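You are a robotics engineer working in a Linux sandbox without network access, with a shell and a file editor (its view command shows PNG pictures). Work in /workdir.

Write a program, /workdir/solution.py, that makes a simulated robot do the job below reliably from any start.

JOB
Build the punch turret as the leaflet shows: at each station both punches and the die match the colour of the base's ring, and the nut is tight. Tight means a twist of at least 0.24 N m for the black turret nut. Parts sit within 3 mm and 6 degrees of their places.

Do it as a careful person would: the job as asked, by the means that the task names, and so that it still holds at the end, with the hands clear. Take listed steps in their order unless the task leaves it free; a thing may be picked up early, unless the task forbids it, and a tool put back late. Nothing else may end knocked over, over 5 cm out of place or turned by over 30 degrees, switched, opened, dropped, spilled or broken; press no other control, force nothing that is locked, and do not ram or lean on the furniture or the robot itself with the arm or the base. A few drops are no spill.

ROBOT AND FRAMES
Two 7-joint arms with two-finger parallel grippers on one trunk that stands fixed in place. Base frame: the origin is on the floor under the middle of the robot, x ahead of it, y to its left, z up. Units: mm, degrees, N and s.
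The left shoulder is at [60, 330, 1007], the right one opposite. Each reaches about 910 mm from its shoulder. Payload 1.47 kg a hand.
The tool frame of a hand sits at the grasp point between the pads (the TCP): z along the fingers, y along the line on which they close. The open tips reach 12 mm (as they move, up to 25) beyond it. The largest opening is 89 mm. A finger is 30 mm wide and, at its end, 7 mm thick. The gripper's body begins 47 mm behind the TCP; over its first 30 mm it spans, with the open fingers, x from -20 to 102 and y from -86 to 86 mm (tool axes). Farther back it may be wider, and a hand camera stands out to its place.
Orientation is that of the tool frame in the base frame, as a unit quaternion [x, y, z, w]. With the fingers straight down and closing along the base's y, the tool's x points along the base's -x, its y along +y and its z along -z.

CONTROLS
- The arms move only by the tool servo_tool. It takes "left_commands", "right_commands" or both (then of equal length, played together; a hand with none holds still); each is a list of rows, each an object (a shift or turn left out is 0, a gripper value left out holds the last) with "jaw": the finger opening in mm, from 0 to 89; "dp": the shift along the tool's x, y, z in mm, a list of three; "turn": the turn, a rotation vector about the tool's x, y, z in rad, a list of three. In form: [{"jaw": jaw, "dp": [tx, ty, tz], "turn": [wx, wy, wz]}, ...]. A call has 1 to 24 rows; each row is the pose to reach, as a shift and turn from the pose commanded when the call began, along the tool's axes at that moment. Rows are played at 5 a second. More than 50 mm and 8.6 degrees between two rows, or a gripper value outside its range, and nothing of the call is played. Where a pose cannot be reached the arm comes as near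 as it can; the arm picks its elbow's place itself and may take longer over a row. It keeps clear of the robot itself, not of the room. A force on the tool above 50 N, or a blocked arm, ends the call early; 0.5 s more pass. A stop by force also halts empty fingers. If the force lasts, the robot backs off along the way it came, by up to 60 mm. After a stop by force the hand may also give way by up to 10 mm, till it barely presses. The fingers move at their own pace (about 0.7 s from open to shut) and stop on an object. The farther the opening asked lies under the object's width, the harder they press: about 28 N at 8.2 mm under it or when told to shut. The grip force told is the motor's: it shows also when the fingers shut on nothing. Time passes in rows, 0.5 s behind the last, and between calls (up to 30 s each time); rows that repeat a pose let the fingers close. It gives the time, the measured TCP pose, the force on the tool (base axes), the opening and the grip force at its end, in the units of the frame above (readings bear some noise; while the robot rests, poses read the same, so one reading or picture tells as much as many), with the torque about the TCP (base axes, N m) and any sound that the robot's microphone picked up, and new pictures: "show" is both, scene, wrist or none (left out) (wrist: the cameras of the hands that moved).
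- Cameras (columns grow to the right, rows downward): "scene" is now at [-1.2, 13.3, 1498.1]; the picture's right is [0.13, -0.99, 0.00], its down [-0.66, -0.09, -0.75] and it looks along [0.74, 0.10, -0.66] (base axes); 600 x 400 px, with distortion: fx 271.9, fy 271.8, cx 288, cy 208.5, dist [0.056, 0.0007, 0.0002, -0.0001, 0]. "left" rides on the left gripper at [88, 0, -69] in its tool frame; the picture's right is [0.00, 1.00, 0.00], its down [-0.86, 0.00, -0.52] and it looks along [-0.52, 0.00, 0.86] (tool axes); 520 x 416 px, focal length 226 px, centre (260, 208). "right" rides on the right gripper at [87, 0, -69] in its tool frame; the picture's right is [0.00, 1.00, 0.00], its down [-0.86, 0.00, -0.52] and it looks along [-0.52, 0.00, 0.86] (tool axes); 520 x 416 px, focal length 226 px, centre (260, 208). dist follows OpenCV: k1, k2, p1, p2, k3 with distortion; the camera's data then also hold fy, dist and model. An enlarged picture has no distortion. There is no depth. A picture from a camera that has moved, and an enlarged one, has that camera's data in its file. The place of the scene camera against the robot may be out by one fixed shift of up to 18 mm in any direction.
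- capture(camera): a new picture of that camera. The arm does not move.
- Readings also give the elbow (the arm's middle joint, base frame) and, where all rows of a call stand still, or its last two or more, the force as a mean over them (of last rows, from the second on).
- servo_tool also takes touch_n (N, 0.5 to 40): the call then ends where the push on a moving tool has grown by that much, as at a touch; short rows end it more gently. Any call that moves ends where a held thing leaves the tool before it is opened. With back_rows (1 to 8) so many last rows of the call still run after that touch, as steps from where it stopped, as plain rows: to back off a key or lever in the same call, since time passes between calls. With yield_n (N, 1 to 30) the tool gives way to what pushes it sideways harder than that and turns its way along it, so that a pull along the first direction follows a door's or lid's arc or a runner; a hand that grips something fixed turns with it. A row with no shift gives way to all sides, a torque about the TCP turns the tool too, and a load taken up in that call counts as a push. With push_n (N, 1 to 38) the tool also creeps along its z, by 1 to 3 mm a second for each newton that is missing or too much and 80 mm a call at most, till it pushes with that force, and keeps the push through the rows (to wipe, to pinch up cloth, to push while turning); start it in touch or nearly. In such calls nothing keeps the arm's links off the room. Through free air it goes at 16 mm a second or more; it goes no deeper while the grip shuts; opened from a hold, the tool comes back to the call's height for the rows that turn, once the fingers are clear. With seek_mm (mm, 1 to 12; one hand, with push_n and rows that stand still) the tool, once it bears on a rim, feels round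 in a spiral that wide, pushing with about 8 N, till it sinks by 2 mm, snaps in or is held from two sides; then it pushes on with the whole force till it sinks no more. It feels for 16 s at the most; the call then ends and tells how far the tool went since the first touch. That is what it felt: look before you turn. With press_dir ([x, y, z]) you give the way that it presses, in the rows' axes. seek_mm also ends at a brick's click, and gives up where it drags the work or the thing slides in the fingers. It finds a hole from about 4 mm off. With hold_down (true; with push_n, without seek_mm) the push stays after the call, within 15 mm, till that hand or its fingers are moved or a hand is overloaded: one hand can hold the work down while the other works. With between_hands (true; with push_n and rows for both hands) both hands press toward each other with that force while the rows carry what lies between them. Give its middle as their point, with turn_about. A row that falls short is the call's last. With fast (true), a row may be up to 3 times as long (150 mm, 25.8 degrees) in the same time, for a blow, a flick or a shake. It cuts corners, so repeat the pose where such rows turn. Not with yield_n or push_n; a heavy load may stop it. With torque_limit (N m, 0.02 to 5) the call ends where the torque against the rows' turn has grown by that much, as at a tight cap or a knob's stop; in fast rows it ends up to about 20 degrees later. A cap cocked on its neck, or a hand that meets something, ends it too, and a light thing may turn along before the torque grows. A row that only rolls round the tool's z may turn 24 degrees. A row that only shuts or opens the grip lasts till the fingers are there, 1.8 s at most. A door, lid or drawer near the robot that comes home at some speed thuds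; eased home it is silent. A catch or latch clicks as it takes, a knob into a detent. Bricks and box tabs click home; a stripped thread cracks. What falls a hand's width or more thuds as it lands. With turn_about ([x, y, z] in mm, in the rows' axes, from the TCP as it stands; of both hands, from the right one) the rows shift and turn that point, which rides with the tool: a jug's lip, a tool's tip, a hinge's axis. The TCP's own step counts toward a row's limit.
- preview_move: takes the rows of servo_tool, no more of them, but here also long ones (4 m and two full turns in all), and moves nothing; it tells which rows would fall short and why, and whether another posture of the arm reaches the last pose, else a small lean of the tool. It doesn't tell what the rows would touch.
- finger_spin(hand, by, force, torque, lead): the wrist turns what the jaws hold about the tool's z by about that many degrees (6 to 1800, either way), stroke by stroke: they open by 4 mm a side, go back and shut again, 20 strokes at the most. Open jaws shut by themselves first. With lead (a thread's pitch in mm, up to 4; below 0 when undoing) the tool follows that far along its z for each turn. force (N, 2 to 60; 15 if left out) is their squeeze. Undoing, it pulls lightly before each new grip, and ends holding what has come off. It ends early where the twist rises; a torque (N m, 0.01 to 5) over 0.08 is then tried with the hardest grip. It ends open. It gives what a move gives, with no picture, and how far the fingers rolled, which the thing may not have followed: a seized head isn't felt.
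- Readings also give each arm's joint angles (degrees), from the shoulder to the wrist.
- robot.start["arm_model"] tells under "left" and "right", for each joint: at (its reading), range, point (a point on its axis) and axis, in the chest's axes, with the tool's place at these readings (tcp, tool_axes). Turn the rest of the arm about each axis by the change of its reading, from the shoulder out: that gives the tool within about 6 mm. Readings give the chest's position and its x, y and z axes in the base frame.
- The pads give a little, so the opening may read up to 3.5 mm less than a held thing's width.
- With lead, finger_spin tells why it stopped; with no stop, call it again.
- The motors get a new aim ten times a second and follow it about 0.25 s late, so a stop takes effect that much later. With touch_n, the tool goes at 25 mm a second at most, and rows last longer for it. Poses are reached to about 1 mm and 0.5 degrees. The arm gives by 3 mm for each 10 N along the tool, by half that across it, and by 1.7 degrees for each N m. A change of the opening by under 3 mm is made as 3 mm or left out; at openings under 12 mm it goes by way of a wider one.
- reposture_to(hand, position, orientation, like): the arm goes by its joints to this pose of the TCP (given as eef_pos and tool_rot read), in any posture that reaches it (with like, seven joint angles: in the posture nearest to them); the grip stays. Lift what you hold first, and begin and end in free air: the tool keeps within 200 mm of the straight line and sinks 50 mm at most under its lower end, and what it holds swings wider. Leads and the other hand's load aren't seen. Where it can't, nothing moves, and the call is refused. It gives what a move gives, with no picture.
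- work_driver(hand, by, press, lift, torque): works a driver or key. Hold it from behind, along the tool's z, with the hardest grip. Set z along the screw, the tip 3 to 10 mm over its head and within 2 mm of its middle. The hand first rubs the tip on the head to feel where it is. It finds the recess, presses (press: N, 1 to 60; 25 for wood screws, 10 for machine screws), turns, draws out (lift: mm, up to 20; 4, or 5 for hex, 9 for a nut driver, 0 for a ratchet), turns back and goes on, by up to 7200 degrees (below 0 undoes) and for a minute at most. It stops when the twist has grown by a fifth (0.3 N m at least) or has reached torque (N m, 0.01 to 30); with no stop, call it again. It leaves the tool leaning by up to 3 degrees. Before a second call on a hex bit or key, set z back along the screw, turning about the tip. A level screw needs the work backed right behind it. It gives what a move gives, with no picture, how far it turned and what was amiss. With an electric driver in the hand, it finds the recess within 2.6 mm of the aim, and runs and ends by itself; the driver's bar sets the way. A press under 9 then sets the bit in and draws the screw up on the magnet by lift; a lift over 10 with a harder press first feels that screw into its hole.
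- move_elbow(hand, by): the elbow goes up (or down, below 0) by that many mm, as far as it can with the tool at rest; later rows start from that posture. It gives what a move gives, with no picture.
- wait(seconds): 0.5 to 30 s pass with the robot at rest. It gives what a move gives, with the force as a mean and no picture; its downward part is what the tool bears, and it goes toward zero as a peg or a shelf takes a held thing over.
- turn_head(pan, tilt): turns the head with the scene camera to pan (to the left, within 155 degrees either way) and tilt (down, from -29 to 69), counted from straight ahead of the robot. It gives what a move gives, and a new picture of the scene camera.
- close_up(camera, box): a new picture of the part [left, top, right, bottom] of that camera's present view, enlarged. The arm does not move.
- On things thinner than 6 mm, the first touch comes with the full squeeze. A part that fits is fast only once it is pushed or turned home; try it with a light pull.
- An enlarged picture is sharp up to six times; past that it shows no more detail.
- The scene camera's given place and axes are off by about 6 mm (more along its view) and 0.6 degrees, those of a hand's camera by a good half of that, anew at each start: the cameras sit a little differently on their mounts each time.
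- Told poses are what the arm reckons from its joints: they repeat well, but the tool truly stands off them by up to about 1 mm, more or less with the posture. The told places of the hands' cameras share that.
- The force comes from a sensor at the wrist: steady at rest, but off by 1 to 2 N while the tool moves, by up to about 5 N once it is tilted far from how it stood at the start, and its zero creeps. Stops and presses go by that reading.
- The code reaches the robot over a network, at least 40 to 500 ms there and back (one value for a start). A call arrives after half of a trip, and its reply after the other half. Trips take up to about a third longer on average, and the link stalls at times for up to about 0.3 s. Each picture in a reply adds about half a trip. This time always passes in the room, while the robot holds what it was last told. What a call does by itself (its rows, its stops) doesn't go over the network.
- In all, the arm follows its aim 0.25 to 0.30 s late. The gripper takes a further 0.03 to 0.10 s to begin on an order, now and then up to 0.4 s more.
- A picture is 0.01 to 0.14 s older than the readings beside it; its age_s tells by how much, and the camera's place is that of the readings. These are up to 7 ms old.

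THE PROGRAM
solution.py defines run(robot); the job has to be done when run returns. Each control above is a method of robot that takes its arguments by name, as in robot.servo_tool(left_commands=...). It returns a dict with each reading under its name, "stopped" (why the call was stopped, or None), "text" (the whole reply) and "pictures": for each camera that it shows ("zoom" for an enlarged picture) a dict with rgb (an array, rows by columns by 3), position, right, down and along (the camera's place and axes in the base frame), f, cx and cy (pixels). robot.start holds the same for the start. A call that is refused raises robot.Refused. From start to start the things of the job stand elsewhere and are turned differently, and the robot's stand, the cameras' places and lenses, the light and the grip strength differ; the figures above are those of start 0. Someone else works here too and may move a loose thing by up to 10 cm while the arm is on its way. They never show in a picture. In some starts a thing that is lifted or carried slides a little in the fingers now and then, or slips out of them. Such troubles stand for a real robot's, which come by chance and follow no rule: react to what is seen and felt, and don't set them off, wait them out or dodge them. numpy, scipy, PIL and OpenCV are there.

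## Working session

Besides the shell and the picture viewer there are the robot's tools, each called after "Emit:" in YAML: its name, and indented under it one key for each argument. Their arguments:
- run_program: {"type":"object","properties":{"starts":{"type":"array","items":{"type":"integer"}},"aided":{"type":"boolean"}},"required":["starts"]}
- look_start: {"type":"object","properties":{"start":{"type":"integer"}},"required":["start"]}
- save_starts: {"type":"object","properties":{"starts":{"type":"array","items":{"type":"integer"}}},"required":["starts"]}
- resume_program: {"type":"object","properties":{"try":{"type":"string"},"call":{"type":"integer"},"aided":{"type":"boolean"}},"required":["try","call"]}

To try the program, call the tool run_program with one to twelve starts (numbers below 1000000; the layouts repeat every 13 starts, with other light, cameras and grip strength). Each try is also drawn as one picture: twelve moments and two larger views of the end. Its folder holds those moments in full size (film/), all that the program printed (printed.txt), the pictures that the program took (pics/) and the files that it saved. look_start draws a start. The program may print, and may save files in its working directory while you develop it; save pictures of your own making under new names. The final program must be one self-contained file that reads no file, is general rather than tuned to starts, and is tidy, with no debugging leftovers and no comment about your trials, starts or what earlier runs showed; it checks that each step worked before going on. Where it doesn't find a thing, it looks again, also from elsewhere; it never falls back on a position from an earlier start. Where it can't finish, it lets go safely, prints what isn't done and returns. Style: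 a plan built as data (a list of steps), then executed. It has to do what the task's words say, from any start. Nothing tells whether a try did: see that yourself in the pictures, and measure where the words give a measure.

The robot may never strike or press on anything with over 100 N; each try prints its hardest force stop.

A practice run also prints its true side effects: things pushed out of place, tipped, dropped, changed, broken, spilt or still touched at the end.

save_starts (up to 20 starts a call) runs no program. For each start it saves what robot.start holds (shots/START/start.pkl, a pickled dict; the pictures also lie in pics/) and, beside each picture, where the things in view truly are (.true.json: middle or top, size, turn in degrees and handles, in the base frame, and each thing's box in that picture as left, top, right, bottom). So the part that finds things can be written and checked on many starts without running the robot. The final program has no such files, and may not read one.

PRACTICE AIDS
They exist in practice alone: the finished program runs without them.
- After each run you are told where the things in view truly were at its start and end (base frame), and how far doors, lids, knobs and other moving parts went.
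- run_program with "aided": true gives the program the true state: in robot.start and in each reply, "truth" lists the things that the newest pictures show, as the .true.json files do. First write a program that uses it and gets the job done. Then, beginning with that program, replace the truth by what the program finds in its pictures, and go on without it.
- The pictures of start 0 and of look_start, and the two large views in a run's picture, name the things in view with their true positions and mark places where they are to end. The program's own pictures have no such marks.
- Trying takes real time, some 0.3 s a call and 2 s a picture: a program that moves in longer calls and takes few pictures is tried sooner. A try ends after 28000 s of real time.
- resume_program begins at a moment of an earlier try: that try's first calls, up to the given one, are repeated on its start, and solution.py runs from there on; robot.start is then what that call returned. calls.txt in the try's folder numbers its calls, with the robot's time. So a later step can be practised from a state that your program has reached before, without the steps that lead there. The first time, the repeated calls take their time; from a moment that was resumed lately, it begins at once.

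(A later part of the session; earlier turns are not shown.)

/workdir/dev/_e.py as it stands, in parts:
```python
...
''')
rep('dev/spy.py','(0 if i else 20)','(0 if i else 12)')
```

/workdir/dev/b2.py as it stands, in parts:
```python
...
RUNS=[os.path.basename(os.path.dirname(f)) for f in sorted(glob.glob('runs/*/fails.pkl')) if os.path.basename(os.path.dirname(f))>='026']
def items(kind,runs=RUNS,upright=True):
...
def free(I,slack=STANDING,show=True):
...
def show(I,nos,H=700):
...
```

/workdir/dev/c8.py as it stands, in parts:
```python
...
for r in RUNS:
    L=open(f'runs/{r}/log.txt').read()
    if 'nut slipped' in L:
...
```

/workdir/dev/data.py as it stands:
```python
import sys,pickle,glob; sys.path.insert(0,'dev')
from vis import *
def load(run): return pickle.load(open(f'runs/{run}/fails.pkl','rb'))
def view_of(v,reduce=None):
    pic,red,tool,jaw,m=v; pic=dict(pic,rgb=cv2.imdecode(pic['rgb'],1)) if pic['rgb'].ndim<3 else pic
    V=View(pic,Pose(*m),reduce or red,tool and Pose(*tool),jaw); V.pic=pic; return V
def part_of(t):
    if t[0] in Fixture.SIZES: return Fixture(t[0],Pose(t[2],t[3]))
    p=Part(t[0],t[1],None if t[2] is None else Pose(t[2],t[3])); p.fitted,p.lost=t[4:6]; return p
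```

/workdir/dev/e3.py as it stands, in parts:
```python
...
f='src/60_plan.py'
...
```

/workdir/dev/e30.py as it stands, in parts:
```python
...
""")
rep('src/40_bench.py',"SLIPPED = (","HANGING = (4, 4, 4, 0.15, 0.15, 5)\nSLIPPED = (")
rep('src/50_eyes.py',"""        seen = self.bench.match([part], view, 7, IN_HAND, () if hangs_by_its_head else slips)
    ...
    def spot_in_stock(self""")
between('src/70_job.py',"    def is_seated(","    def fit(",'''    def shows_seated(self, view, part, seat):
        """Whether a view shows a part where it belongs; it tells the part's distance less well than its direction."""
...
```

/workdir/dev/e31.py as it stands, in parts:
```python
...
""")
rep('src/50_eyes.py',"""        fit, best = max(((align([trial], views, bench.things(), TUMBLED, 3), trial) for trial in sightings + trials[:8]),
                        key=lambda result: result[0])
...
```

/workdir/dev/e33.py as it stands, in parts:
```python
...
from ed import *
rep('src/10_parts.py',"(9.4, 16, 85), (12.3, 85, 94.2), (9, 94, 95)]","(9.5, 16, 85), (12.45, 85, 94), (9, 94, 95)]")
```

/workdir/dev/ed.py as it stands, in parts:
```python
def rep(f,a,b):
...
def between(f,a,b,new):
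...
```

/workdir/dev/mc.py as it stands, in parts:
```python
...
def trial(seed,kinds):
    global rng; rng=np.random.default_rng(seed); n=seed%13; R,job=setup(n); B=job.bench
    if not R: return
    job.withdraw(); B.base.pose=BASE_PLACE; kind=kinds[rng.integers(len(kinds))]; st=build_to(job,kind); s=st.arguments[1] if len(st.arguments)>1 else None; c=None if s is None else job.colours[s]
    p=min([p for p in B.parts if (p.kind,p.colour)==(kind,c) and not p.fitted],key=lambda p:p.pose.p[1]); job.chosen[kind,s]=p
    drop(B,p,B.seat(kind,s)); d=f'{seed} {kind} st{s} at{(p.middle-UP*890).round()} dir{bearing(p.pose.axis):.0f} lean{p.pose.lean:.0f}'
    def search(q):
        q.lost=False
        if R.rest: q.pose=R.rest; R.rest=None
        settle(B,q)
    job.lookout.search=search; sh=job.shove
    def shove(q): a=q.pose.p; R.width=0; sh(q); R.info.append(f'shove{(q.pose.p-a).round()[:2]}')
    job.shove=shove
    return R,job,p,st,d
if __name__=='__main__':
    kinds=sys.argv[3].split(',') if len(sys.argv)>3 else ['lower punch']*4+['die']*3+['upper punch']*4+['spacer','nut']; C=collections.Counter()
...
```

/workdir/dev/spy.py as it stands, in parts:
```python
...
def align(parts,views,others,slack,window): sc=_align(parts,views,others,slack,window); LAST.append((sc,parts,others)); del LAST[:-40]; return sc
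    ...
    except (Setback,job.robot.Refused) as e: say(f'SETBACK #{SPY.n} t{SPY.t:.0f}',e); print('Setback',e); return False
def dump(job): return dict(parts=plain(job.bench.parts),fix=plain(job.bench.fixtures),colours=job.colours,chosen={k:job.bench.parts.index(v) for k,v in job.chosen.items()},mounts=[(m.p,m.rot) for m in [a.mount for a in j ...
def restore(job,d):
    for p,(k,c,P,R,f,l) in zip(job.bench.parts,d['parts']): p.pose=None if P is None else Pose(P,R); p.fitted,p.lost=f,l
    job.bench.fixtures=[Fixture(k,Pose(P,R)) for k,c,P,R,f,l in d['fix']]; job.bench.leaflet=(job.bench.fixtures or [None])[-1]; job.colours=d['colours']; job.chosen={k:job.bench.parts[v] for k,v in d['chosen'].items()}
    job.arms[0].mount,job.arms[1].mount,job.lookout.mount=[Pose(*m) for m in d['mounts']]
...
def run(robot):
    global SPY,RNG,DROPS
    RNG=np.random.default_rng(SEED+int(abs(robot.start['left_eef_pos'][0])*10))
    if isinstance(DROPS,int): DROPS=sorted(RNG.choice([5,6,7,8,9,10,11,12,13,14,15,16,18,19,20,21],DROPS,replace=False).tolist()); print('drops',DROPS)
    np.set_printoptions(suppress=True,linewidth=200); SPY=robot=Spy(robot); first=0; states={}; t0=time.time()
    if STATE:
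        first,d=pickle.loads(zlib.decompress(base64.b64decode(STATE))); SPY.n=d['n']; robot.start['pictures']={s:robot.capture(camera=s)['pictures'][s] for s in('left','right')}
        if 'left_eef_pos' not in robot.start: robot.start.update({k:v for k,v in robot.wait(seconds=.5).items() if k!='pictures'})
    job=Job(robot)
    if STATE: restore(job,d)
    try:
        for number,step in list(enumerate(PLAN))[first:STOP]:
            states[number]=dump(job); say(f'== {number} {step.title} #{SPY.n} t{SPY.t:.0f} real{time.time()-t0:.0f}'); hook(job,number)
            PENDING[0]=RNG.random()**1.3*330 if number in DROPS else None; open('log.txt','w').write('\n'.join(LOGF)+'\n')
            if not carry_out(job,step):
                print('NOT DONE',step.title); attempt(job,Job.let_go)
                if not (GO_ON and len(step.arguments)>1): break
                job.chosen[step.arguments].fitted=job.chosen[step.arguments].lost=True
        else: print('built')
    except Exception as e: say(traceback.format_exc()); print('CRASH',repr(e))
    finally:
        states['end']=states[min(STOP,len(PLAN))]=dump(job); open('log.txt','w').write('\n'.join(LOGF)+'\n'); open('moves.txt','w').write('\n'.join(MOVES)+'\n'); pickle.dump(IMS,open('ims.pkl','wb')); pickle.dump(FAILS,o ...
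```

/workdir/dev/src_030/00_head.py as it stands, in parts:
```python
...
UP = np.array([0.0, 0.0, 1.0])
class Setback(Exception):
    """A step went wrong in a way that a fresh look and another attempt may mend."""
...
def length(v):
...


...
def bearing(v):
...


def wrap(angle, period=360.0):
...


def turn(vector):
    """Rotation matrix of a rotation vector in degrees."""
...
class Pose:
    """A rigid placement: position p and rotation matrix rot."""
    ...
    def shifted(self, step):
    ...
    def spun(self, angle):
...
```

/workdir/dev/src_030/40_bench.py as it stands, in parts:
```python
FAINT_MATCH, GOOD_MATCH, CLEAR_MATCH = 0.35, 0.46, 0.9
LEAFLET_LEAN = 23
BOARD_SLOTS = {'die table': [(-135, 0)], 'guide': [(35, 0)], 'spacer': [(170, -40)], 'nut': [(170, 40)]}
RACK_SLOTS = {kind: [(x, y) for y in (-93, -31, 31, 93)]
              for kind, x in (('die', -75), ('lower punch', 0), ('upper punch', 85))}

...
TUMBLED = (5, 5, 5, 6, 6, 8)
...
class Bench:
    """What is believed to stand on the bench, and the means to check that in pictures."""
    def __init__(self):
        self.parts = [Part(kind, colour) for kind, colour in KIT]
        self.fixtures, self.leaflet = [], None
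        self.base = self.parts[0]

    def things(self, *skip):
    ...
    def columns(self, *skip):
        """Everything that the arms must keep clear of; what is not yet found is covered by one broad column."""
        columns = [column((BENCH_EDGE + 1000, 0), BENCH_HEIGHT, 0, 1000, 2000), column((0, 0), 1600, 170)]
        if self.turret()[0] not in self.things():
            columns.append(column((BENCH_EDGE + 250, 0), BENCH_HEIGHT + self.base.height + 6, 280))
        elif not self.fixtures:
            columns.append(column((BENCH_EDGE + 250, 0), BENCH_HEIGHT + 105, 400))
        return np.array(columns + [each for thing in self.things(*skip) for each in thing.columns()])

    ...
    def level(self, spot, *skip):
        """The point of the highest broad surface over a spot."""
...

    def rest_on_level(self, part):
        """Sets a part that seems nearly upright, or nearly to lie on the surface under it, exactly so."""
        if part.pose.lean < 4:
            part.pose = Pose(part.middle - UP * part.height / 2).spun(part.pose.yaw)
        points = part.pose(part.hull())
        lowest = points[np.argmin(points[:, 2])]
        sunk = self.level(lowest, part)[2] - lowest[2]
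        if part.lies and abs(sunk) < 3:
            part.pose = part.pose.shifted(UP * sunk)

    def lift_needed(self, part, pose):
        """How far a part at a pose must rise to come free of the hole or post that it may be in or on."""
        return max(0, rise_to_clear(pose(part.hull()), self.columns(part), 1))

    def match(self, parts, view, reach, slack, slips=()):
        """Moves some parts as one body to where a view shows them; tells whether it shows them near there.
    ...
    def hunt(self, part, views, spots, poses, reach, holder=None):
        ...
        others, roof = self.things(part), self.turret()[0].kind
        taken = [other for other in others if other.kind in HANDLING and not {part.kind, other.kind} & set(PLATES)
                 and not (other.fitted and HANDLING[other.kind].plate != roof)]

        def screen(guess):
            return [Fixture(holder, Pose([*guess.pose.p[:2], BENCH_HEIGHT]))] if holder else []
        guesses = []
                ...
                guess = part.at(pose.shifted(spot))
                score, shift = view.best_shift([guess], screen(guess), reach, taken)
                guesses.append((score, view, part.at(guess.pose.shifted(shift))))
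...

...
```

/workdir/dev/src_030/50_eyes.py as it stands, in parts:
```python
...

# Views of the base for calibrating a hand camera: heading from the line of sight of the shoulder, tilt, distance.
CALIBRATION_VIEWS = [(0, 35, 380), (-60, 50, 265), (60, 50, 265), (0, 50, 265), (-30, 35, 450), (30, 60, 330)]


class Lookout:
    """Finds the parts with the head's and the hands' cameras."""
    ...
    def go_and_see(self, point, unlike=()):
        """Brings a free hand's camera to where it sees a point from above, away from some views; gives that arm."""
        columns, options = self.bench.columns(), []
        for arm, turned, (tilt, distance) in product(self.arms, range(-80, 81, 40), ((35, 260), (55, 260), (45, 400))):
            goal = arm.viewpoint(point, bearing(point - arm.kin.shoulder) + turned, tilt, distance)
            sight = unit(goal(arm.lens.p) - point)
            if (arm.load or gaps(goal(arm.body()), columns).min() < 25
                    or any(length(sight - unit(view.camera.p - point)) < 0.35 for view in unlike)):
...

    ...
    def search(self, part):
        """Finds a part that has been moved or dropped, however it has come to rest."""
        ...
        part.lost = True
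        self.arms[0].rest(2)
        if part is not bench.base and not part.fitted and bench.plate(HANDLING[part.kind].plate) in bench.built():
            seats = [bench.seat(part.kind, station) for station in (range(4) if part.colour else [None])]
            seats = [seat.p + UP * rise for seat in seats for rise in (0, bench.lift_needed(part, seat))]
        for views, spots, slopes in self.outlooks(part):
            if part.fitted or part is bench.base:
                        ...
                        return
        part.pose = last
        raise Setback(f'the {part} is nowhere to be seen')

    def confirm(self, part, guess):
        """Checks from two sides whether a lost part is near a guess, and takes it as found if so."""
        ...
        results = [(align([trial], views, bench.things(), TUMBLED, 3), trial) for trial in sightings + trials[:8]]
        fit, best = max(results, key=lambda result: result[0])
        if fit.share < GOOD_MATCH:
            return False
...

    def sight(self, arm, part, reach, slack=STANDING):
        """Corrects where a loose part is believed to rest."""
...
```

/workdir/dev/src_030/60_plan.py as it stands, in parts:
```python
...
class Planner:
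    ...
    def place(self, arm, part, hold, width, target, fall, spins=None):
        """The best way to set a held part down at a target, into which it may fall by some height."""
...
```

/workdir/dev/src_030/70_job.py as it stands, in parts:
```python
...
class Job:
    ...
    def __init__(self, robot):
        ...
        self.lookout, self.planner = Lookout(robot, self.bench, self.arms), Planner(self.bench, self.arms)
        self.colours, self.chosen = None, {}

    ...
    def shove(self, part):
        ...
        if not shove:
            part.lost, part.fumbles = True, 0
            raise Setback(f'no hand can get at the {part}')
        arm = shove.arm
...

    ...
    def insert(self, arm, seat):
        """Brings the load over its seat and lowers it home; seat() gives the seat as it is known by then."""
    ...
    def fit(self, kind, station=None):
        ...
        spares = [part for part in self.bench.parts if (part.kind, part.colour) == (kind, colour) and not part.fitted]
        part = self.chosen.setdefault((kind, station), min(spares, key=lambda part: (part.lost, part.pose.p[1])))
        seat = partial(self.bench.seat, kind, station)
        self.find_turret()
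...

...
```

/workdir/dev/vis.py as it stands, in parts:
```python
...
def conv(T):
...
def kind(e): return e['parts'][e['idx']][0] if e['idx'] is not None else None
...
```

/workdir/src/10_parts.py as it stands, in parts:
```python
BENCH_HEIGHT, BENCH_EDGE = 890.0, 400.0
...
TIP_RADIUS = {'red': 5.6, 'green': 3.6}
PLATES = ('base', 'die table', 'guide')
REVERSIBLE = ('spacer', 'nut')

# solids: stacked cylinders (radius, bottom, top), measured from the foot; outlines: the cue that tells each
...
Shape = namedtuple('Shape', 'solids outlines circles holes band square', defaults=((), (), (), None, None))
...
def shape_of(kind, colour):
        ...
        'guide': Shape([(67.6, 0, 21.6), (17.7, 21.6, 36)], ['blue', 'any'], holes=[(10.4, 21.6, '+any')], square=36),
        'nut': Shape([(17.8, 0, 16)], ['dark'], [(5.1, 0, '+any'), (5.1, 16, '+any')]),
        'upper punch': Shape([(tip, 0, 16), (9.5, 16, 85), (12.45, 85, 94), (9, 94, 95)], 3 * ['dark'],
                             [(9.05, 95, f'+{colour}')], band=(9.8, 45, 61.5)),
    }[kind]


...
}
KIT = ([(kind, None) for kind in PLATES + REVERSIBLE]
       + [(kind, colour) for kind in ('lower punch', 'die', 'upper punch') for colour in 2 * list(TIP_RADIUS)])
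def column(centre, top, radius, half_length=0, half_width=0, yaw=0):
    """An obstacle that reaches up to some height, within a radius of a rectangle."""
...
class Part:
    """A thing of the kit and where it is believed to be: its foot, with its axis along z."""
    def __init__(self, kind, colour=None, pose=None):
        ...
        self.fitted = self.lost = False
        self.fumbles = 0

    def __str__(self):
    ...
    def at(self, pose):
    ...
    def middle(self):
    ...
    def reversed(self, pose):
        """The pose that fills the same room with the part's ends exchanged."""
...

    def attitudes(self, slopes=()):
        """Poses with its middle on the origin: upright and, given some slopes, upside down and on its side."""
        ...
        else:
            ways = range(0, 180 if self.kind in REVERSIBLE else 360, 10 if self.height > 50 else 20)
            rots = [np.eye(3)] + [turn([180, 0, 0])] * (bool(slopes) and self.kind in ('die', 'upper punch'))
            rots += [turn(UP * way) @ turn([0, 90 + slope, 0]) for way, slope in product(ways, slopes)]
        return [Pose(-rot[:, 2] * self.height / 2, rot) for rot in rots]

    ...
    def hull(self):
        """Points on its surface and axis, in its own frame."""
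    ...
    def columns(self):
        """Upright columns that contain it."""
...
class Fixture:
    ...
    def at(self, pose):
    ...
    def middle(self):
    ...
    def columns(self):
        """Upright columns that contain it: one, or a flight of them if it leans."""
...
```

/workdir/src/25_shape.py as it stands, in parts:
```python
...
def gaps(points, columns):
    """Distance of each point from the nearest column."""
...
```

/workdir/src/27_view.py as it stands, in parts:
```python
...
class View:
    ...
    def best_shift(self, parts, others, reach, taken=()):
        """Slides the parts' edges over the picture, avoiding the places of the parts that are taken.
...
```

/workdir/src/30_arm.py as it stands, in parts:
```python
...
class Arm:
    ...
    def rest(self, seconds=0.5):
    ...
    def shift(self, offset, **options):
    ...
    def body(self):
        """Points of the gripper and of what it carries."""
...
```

View /workdir/dev/a.png

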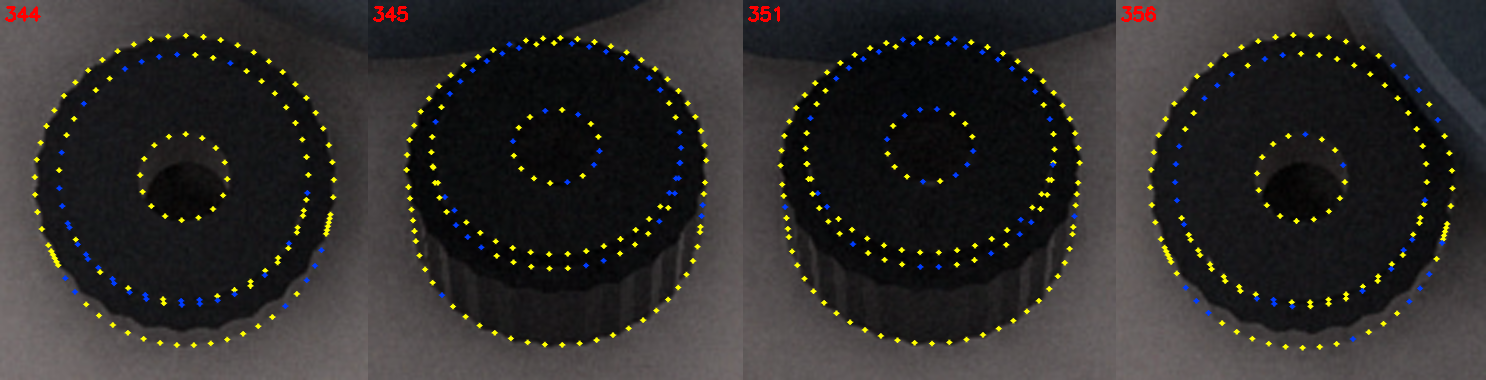

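```bash
cd /workdir && cat > dev/e34.py <<'P'
import sys; sys.path.insert(0,'dev')
from ed import *
rep('src/10_parts.py',"Shape([(17.8, 0, 16)], ['dark'], [","Shape([(17.7, 3, 16), (14.35, 0, 3)], ['dark', 'any'], [")
rep('src/10_parts.py',"REVERSIBLE = ('spacer', 'nut')\n","")
rep('src/10_parts.py',"PLATES + REVERSIBLE]","(*PLATES, 'spacer', 'nut')]")
rep('src/10_parts.py',"180 if self.kind in REVERSIBLE else 360","180 if self.kind == 'spacer' else 360")
rep('src/10_parts.py',"self.kind in ('die', 'upper punch'))\n","self.kind in ('die', 'nut', 'upper punch'))\n")
rep('src/10_parts.py',"""    def attitudes(self""","""    def lookalike(self):
        \"\"\"The part end for end, with its band or its main body left in place.\"\"\"
        _, bottom, top = self.shape.band or self.shape.solids[0]
        return self.at(self.pose * Pose(UP * (bottom + top), turn([180, 0, 0])))

    def attitudes(self""")
rep('src/10_parts.py',"self.fumbles = 0\n","self.fumbles = self.misses = 0\n")
rep('src/40_bench.py',"""        def screen(guess):""","""        alike = [other for other in taken if part.colour in (None, other.colour)]

        def screen(guess):""")
rep('src/40_bench.py',"!= roof)]\n\n        alike","!= roof)]\n        alike")
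rep('src/40_bench.py',"screen(guess), reach, taken)","screen(guess), reach, alike)")
rep('src/40_bench.py',"columns.append(column((BENCH_EDGE + 250, 0), BENCH_HEIGHT + 105, 400))","columns.append(ANY_LOOSE_PART)")
rep('src/40_bench.py',"LEAFLET_LEAN = 23\n","LEAFLET_LEAN = 23\nLOOSE_PART_TOP = BENCH_HEIGHT + 105\nANY_LOOSE_PART = column((BENCH_EDGE + 250, 0), LOOSE_PART_TOP, 400)\n")
between('src/40_bench.py',"    def rest_on_level(","    def lift_needed(",'''    def rest_on_level(self, part):
        """Sets a part that seems nearly to stand on end, or to rest on the surface under it, exactly so."""
        if abs(wrap(part.pose.lean, 180)) < 4:
            upright = Pose(part.middle - UP * part.height / 2).spun(part.pose.yaw)
            part.pose = upright if part.pose.lean < 90 else part.reversed(upright)
        points = part.pose(part.hull())
        lowest = points[np.argmin(points[:, 2])]
        sunk = self.level(lowest, part)[2] - lowest[2]
        if part.lies and abs(sunk) < 3 or lowest[2] < BENCH_HEIGHT:
            part.pose = part.pose.shifted(UP * sunk)

''')
rep('src/50_eyes.py',"""        columns, options = self.bench.columns(), []
        for arm, turned, (tilt, distance) in product(self.arms, range(-80, 81, 40), ((35, 260), (55, 260), (45, 400))):
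""","""        columns, options = np.vstack([self.bench.columns(), ANY_LOOSE_PART]), []
        for arm, turned, (tilt, distance) in product(self.arms, range(-80, 81, 40), SEARCH_VIEWS):
""")
rep('src/50_eyes.py',"gaps(goal(arm.body()), columns).min() < 25","gaps(goal(arm.body()), columns).min() < 15")
rep('src/50_eyes.py',"""(30, 60, 330)]
""","""(30, 60, 330)]
SEARCH_VIEWS = [(35, 270), (55, 260), (55, 330), (45, 400)]
""")
rep('src/50_eyes.py',"# Views of the base for calibrating a hand camera: heading from the line of sight of the shoulder, tilt, distance.","# Views of a hand camera: tilt and distance, for calibrating also the heading from the shoulder's line of sight.")
rep('src/50_eyes.py',"""        self.arms[0].rest(2)
""","""        self.arms[0].rest(2)
        for arm in self.arms:
            if arm.pose.p[2] < LOOSE_PART_TOP + 45:
                arm.shift(UP * (LOOSE_PART_TOP + 50 - arm.pose.p[2]))
""")
rep('src/50_eyes.py',"""        fit, best = max(results, key=lambda result: result[0])
""","""        for _, trial in sorted(results, key=lambda result: result[0])[-2:] if part.kind not in PLATES else ():
            twin = trial.lookalike()
            results.append((align([twin], views, bench.things(), TUMBLED, 3), twin))
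        fit, best = max(results, key=lambda result: result[0])
""")
rep('src/50_eyes.py',"""        part.pose = last
""","""        part.pose, part.misses = last, part.misses + 1
""")
rep('src/70_job.py',"""            part.lost, part.fumbles = True, 0
            raise Setback(f'no hand""","""            part.lost, part.fumbles, part.misses = True, 0, part.misses + 1
            raise Setback(f'no hand""")
rep('src/70_job.py',"""        part = self.chosen.setdefault((kind, station), min(spares, key=lambda part: (part.lost, part.pose.p[1])))
""","""        part = min(spares, key=lambda spare: (spare.misses, spare is not self.current, spare.lost, spare.pose.p[1]))
        self.current = part
""")
rep('src/70_job.py',"self.colours, self.chosen = None, {}","self.colours = self.current = None")
rep('dev/spy.py',"chosen={k:job.bench.parts.index(v) for k,v in job.chosen.items()},","")
rep('dev/spy.py',"job.chosen={k:job.bench.parts[v] for k,v in d['chosen'].items()}","pass")
rep('dev/spy.py',"job.chosen[step.arguments].fitted=job.chosen[step.arguments].lost=True","job.current.fitted=job.current.lost=True")
rep('dev/mc.py',"job.chosen[kind,s]=p","job.current=p")
P
python3 dev/e34.py; sh dev/mk.sh; cat > dev/c13.py <<'P'
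"""replay of confirm events"""
from b2 import *
import re,types,time
def events(r):
    E=None; last=[]
    for l in open(f'runs/{r}/log.txt'):
        m=re.match(r'  \[(\d+)\] hunt',l)
        if m: last.append(int(m[1]))
        if l.startswith('  confirm'):
            if 'True' in l:
                E=E or {e['no']:e for e in load(r) if e['tag']=='hunt'}; H=[E[n] for n in last if n in E and E[n]['extra'][1]==35]
                if len(H)>=2: yield H,l.strip()
            last=[]
def replay(H):
    e=H[0]; B=Bench(); B.parts=[part_of(p) for p in e['parts']]; B.base=B.parts[0]; B.fixtures=[part_of(p) for p in e['fixtures']]; B.leaflet=(B.fixtures or [None])[-1]
    part=B.parts[e['idx'][0]]; V=[view_of(h['views'][0]) for h in H]; L=Lookout(None,B,[]); arm=types.SimpleNamespace(look=lambda *a:V.pop(0)); L.go_and_see=lambda *a:V and arm
    ok=L.confirm(part,part.at(Pose(e['extra'][0][0]-UP*part.height/2))); T=[t for k in [H[-1]['truth']] for t in conv(k or []) if (t.kind,t.colour)==(part.kind,part.colour)]
    t=min(T,key=lambda t:length(t.middle-part.middle)) if T else None
    return ok,part,t
if __name__=='__main__':
  for r in sys.argv[2:]:
    for H,l in events(r):
        if not re.search(sys.argv[1],H[0]['own'][0][0]): continue
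        ok,p,t=replay(H); old=re.search(r'lean\d+',l)[0]+' '+(re.search(r'err\[.*\]',l) or [''])[0]
        print(r[:3],r[9:],H[0]['no'],p.kind[:7],ok,f'lean{p.pose.lean:.0f}',(f"err{(p.middle-t.t['centre']).round(1)} t{t.t['tilt']}" if t else p.middle.round()),'| old',re.sub(' +',' ',old),flush=True)
P
(python3 dev/c13.py nut 029_start15 029_start24 029_start25 030_start38 > /tmp/n.txt 2>&1 &); python3 dev/c13.py "upper" 030_start27 030_start26 030_start28 030_start29 029_start18; sleep 5; cat /tmp/n.txt
```

```text
030 27 211 upper p True lean95 err[-9.   5.9  5.3] t88 | old lean95 err[-9. 5.9 0.4]
030 27 217 upper p True lean93 err[ 9.1 -5.2  3.6] t88 | old lean85 err[-0.5 -0. 1.3]
030 26 185 upper p True lean94 err[-5.9 -7.5 -0.4] t88 | old lean94 err[-6. -7.5 -0.3]
030 26 197 upper p True lean94 err[ 9.3 -4.9  4.7] t88 | old lean92 err[ 9.1 -4.5 -0.9]
030 26 201 upper p True lean86 err[-2.1  0.4  0.8] t88 | old lean86 err[-2.1 0.5 0.5]
030 28 192 upper p True lean0 err[0.1 0.2 0.1] t0 | old lean0 err[ 0.1 0.2 -0.1]
030 29 164 upper p True lean94 err[-11.3   1.7   4.9] t88 | old lean94 err[-11.3 1.7 -0.8]
030 29 167 upper p True lean93 err[-9.6  2.3  3.9] t88 | old lean93 err[-9.6 2.2 -4.1]
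030 29 170 upper p True lean85 err[ 0.3 -0.5  1. ] t88 | old lean95 err[-11.1 0.7 -1.3]
030 29 173 upper p False lean95 err[ 7.4 -3.3 -1.2] t88 | old lean94 err[-11.5 -0.1 0.4]
030 29 180 upper p True lean85 err[-1.8 -0.8  1.4] t88 | old lean85 err[-1.8 -0.9 1.3]
030 29 193 upper p True lean0 err[-2.3 -0.9  0.9] t2 | old lean0 err[-2.1 -0.8 0.9]
029 18 198 upper p True lean0 err[ 0.5  0.6 -0.3] t0 | old lean0 err[ 0.5 0.7 -0.4]
029 18 214 upper p False lean1 err[-19.8 -24.9  97.4] t90 | old lean92 err[ 0.1 -0.9 0.4]
029 18 217 upper p False lean92 err[ 1.5 20.5  0.8] t90 | old lean88 err[ 0.2 -0.1 1.7]
029 18 225 upper p True lean86 err[ 1.1  0.5 -2.4] t90 | old lean87 err[ 1. 0.4 -2.3]
029 18 228 upper p True lean86 err[0.7 0.2 2.8] t90 | old lean85 err[0.6 0.2 3. ]
029 18 231 upper p True lean94 err[ 1.1 -0.5 -2.4] t97 | old lean94 err[ 1.1 -0.4 -2.7]
029 18 234 upper p True lean95 err[ 0.5 -0.1 -0.3] t95 | old lean94 err[ 0.5 0. -1.3]
029 18 237 upper p True lean93 err[ 1.2  0.1 -1.2] t94 | old lean92 err[ 1.1 0.2 -1.9]
029 18 243 upper p True lean85 err[0.5 0.6 1.2] t88 | old lean85 err[0.6 0.7 1.2]
029 18 256 upper p True lean0 err[-1.3  0.7  1.3] t2 | old lean0 err[-1.2 0.7 1.3]
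029 15 143 nut True lean0 [818. 354. 908.] | old lean0 
029 24 146 nut True lean0 [700. 404. 908.] | old lean0 
029 25 144 nut True lean0 [641. 413. 907.] | old lean0 
030 38 338 nut True lean0 [815. 410. 907.] | old lean0 
030 38 344 nut True lean180 [506. 170. 898.] | old lean13 
030 38 350 nut True lean180 [520. 176. 898.] | old lean14 
030 38 353 nut True lean180 [530. 177. 898.] | old lean45 
030 38 356 nut True lean180 [545. 184. 898.] | old lean44 
030 38 362 nut True lean180 [558. 188. 898.] | old lean24 
030 38 365 nut True lean180 [563. 188. 898.] | old lean9 
030 38 376 nut True lean180 [634. 202. 898.] | old lean164 
030 38 379 nut True lean180 [624. 196. 898.] | old lean164 
030 38 382 nut True lean180 [611. 192. 898.] | old lean164 
030 38 385 nut True lean180 [599. 187. 928.] | old lean7 
030 38 388 nut True lean180 [662. 151. 898.] | old lean17 
030 38 391 nut True lean180 [651. 152. 898.] | old lean16 
```

```bash
cd /workdir && cat > dev/c14.py <<'P'
from c13 import *
I=[]
for r,no in(('030_start27',211),('030_start29',164),('030_start26',185)):
    H=[H for H,l in events(r) if H[0]['no']==no][0]; ok,p,t=replay(H); V=[view_of(h['views'][0]) for h in H][-2:]; e=H[0]
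    oth=[part_of(q) for i,q in enumerate(e['parts']) if i not in e['idx'] and q[2] is not None and not q[5]]+[part_of(q) for q in e['fixtures']]
    a=p.at(p.pose); print('found',align([a],V,oth,TUMBLED,3),(a.middle-t.t['centre']).round(1),round(a.pose.lean,1))
    b=a.lookalike(); print('  twin0',(b.middle-t.t['centre']).round(1),round(b.pose.lean,1),align([b],V,oth,TUMBLED,3),(b.middle-t.t['centre']).round(1),round(b.pose.lean,1))
    R=turn(UP*bearing(b.pose.axis))@turn([0,88,0]); c=p.at(Pose(np.array(t.t['centre'])-R[:,2]*47.5,R)); print('  true',align([c],V,oth,(1,1,.3,.3,.3,3),2),(c.middle-t.t['centre']).round(1),round(c.pose.lean,1))
    I+=[('',len(I)+k,v,c,oth) for k,v in enumerate(V)]
ims=[]
for i in I:
    show([i],['',i[1]],600); im=cv2.imread('dev/a.png'); k=min(520/im.shape[1],420/im.shape[0]); im=cv2.resize(im,None,fx=k,fy=k,interpolation=cv2.INTER_AREA); o=np.zeros((421,521,3),np.uint8); o[:im.shape[0],:im.shape[1]]=im; ims.append(o)
cv2.imwrite('dev/a.png',np.vstack([np.hstack(ims[0::2]),np.hstack(ims[1::2])]))
P
python3 dev/c14.py
```

```text
found Fit(evidence=np.float64(-9.411389523481944), share=np.float64(0.48734371820062194)) [-9.1  6.   0.6] 95.1
  twin0 [ 1.1  0.7 -0.5] 84.9 Fit(evidence=np.float64(-21.357905893631084), share=np.float64(0.47570573843867475)) [0.4 1.4 0.8] 85.7
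  true Fit(evidence=np.float64(-26.882674584208246), share=np.float64(0.4695467996973569)) [ 0.5  1.1 -0.1] 87.7
found Fit(evidence=np.float64(-24.013359997606983), share=np.float64(0.46844507074014846)) [-11.3   1.7  -0.7] 94.2
  twin0 [-0.1 -0.5 -1.5] 85.8 Fit(evidence=np.float64(-63.55412853629184), share=np.float64(0.4283257809940776)) [-1.2 -0.7  0. ] 84.9
  true Fit(evidence=np.float64(-85.63044860586149), share=np.float64(0.4044466227013981)) [-0.6 -0.7 -0.1] 87.9
found Fit(evidence=np.float64(-8.984498248482964), share=np.float64(0.4881074147358381)) [-6.  -7.6 -0.4] 94.3
  twin0 [ 1.6  1.  -1.3] 85.7 Fit(evidence=np.float64(-43.29524658701814), share=np.float64(0.45111657019867646)) [ 1.3  0.5 -1.3] 87.4
  true Fit(evidence=np.float64(-72.68740911698376), share=np.float64(0.418133376564045)) [ 1.   0.3 -0.3] 87.9
```

View /workdir/dev/a.png

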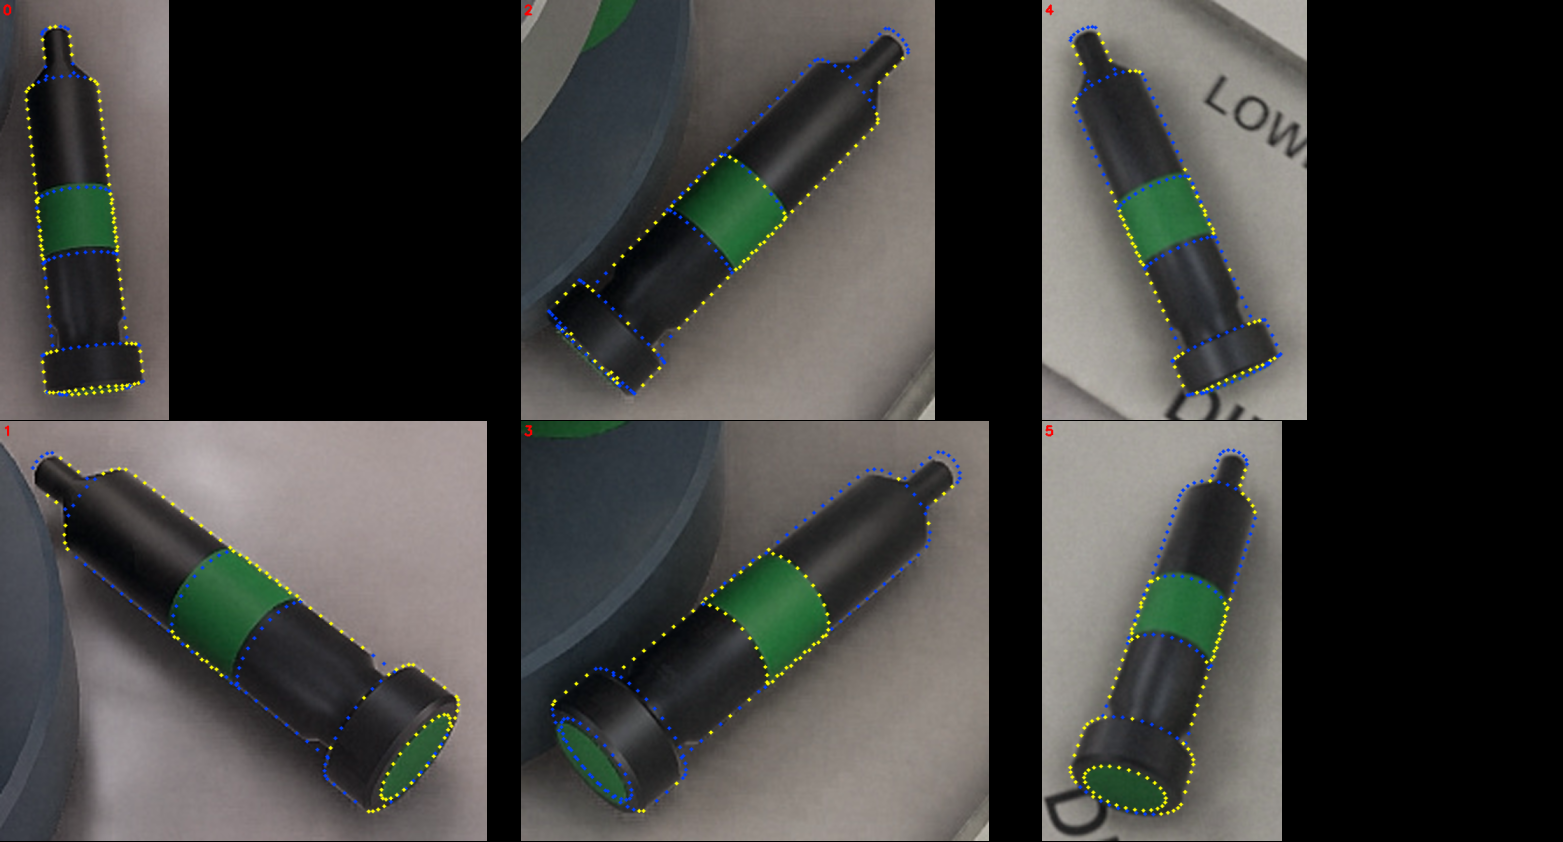

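```bash
cd /workdir && cat > dev/c15.py <<'P'
from b2 import *
import pickle
def lying(kind,lean,tilts):
    out=[]
    for r in RUNS:
        for e in load(r):
            if e['own'][0][0]!=kind or not e['truth'] or e['views'][0][2] is None or e['tag']=='hunt' and e['extra'][1]!=35: continue
            c=e['own'][0][1]; aim=e['extra'][0][0] if e['tag']=='hunt' else part_of(e['own'][0]).middle
            T=[t for t in conv(e['truth']) if (t.kind,t.colour)==(kind,c) and t.t['tilt'] in tilts and length(t.t['centre']-aim)<25 and t.t['centre'][2]<903]
            if not T: continue
            v=view_of(e['views'][0]); oth=[part_of(p) for i,p in enumerate(e['parts']) if i not in e['idx'] and p[2] is not None and not p[5]]; C=[]
            for way in range(0,360,6):
                R=turn(UP*way)@turn([0,lean,0]); t=Part(kind,c,Pose(np.array(T[0].t['centre'])-R[:,2]*T[0].height/2,R)); s,d=v.best_shift([t],oth,2.5); t.pose=t.pose.shifted(d); C.append((s,t))
            t=max(C,key=lambda c:c[0])[1]; t.pose=t.pose.shifted(UP*(890-t.pose(t.hull())[:,2].min())); f=align([t],[v],oth,(2,2,.01,.01,.01,4),2.5); v.maps={}
            if f.share>.35: out.append((r,e['no'],v,t,oth))
    return out
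if __name__=='__main__':
    L=lying('upper punch',87.6,(88,)); I=items('upper punch',[r for r in RUNS if r>='029'][::3])[::4]; print(len(L),len(I),[q[3].colour[0] for q in L])
    free(L,show=False)
    def shp(D,c): return Shape([(TIP_RADIUS[c]+D['t'+c[0]],D['t0'],D['t1']),(D['r'],D['b0'],D['b1']),(D['h'],D['h0'],D['h1']),(9,94,95)],3*['dark'],[(D['c'],D['cz'],f'+{c}')],band=(D['br'],D['lo'],D['hi']))
    D=dict(tr=-.1,tg=-.1,t0=1,t1=12,r=9.3,b0=16.5,b1=80,h=12.45,h0=85,h1=94,c=9.05,cz=95,br=9.6,lo=45,hi=61.5)
    fit(L+I,shp,D,fixed=('t1','b1','cz'),rounds=(1.3,1,1,.8,.6,.6)); free(L,show=False); free(I,show=False)
P
python3 dev/c15.py
```

```text
35 28 ['r', 'r', 'r', 'r', 'g', 'g', 'g', 'g', 'g', 'g', 'g', 'g', 'g', 'g', 'g', 'g', 'g', 'g', 'g', 'g', 'g', 'g', 'g', 'g', 'g', 'g', 'g', 'g', 'g', 'g', 'g', 'g', 'g', 'g', 'g']
dz mean -0.24 sd 3.56 max 7.34 | lean mean 87.39 max 88.00 | xy mean 1.28 max 4.11| share 0.65 min 0.43
tr=-0.29(0.14) tg=-0.18(0.06) t0=0.34(0.10) r=9.18(0.02) b0=15.46(0.15) h=12.36(0.03) h0=85.05(0.10) h1=94.09(0.07) c=9.04(0.01) br=9.53(0.02) lo=43.75(0.05) hi=59.95(0.05) share 0.811 0.6
dz mean -0.01 sd 0.72 max 1.45 | lean mean 87.44 max 87.94 | xy mean 0.45 max 2.08| share 0.79 min 0.65
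dz mean 0.10 sd 0.47 max 0.93 | lean mean 0.15 max 0.89 | xy mean 0.28 max 1.68| share 0.87 min 0.75
```

```bash
cd /workdir && cat > dev/e35.py <<'P'
import sys; sys.path.insert(0,'dev')
from ed import *
rep('src/10_parts.py',"Shape([(tip, 0, 16), (9.5, 16, 85), (12.45, 85, 94), (9, 94, 95)], 3 * ['dark'],","Shape([(tip - 0.2, 0, 15.5), (9.2, 15.5, 85), (12.35, 85, 94), (9, 94, 95)], 3 * ['dark'],")
rep('src/10_parts.py',"band=(9.8, 45, 61.5)","band=(9.55, 43.8, 60)")
rep('src/40_bench.py',"""        if part.lies and abs(sunk) < 3 or lowest[2] < BENCH_HEIGHT:
            part.pose = part.pose.shifted(UP * sunk)
""","""        part.pose = part.pose.shifted(UP * (sunk if part.lies and abs(sunk) < 3 else max(0, BENCH_HEIGHT - lowest[2])))
""")
P
python3 dev/e35.py; sh dev/mk.sh; cat > dev/c16.py <<'P'
from c15 import *
R2=[r for r in RUNS if r>='029'][::3]
if sys.argv[1]=='l':
    L=lying('lower punch',92.6,(92,93)); I=items('lower punch',R2)[::4]; print(len(L),len(I)); free(L,show=False); free(I,show=False)
    def shp(D,c): tip=TIP_RADIUS[c]; return Shape([(D['f'],0,D['f1']),(D['r'],D['b0'],D['b1']),(tip+D['t'],76,D['t1']),(8.3,8,18),(5,72,76),(2,88,90)],3*['any'],[(tip+D['c'],90,'-dark'),(11.8,0,'+any')],band=(D['br'],D['lo'],D['hi']))
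    D=dict(f=12.6,f1=8,r=9.6,b0=18,b1=72,t=0,t1=88.4,c=-.65,br=9.8,lo=34.2,hi=54.4); fit(L+I,shp,D,fixed=('b0',),rounds=(1.3,1,.8,.6,.6)); free(L,show=False); free(I,show=False)
else:
    L=lying('die',90,(90,))[::2]; I=items('die',R2)[::4]; print(len(L),len(I)); free(L,show=False); free(I,show=False)
    def shp(D,c): return Shape([(14.8,0,22)],band=(D['br'],D['lo'],D['hi']),circles=[(D['o'],22,f'+{c}'),(D['i'],22,f'-{c}'),(D['b'],0,'+any'),(TIP_RADIUS[c]+D['t'],0,'+dark')])
    D=dict(br=14.9,lo=8.3,hi=13.3,o=13.7,i=9,b=14.3,t=0); fit(L+I,shp,D,rounds=(1.3,1,.8,.6,.6)); free(L,show=False); free(I,show=False)
P
(python3 dev/c16.py d > /tmp/n.txt 2>&1 &); python3 dev/c16.py l; sleep 20; cat /tmp/n.txt;  python3 dev/c13.py "upper" 030_start27 030_start26 030_start29 029_start18 | cut -d'|' -f1
```

```text
46 44
dz mean -2.51 sd 1.60 max 7.39 | lean mean 92.24 max 92.99 | xy mean 1.48 max 4.74| share 0.68 min 0.61
dz mean -0.60 sd 0.74 max 1.88 | lean mean 0.14 max 0.39 | xy mean 0.25 max 0.74| share 0.72 min 0.40
f=12.48(0.02) f1=8.99(0.06) r=9.51(0.01) b1=71.95(0.06) t=-0.07(0.02) t1=89.04(0.09) c=-0.78(0.03) br=9.57(0.01) lo=33.93(0.05) hi=53.78(0.05) share 0.713 0.42
dz mean -0.54 sd 0.98 max 2.52 | lean mean 92.46 max 92.84 | xy mean 0.71 max 4.84| share 0.73 min 0.60
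dz mean 0.17 sd 0.65 max 1.47 | lean mean 0.13 max 0.41 | xy mean 0.21 max 0.66| share 0.72 min 0.42
0 44
Traceback (most recent call last):
  File "/workdir/dev/c16.py", line 8, in <module>
    L=lying('die',90,(90,))[::2]; I=items('die',R2)[::4]; print(len(L),len(I)); free(L,show=False); free(I,show=False)
                                                                                ~~~~^^^^^^^^^^^^^^
  File "/workdir/dev/b2.py", line 45, in free
    print('dz mean %.2f sd %.2f max %.2f | lean mean %.2f max %.2f | xy mean %.2f max %.2f| share %.2f min %.2f'%(R[:,0].mean(),R[:,0].std(),abs(R[:,0]).max(),R[:,1].mean(),R[:,1].max(),R[:,3].mean(),R[:,3].max(),R[:,2].mean(),R[:,2].min()))
                                                                                                                  ~^^^^^
IndexError: too many indices for array: array is 1-dimensional, but 2 were indexed
030 27 211 upper p True lean87 err[ 0.3  1.2 -0.2] t88 
030 27 217 upper p True lean87 err[ 0.1 -0.6 -0.1] t88 
030 26 185 upper p True lean87 err[ 0.9  0.1 -0.1] t88 
030 26 197 upper p True lean87 err[0.4 0.1 0.1] t88 
030 26 201 upper p True lean88 err[-1.2  0.  -0.2] t88 
030 29 164 upper p True lean87 err[-1.8 -0.6 -0.2] t88 
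030 29 167 upper p True lean88 err[0.2 0.8 0.3] t88 
030 29 170 upper p True lean88 err[-0.8 -0.6 -0.3] t88 
030 29 173 upper p True lean86 err[-1.2 -0.7  0.2] t88 
030 29 180 upper p True lean87 err[-1.2 -1.3 -0.2] t88 
030 29 193 upper p True lean0 err[-2.3 -1.   0.9] t2 
029 18 198 upper p True lean0 err[0.6 0.8 0. ] t0 
029 18 214 upper p True lean90 err[-0.3  0.6  1.5] t90 
029 18 217 upper p True lean90 err[-0.4  0.7  0.8] t90 
029 18 225 upper p True lean89 err[ 0.7  1.2 -1.6] t90 
029 18 228 upper p True lean89 err[-0.1  0.7  1.5] t90 
029 18 231 upper p True lean97 err[ 0.3  0.2 -0.3] t97 
029 18 234 upper p True lean94 err[-0.7  1.  -1.7] t95 
029 18 237 upper p True lean94 err[ 0.1  0.9 -0.8] t94 
029 18 243 upper p True lean87 err[ 0.2  0.7 -0.2] t88 
029 18 256 upper p True lean0 err[-1.3  0.5  1.3] t2 
```

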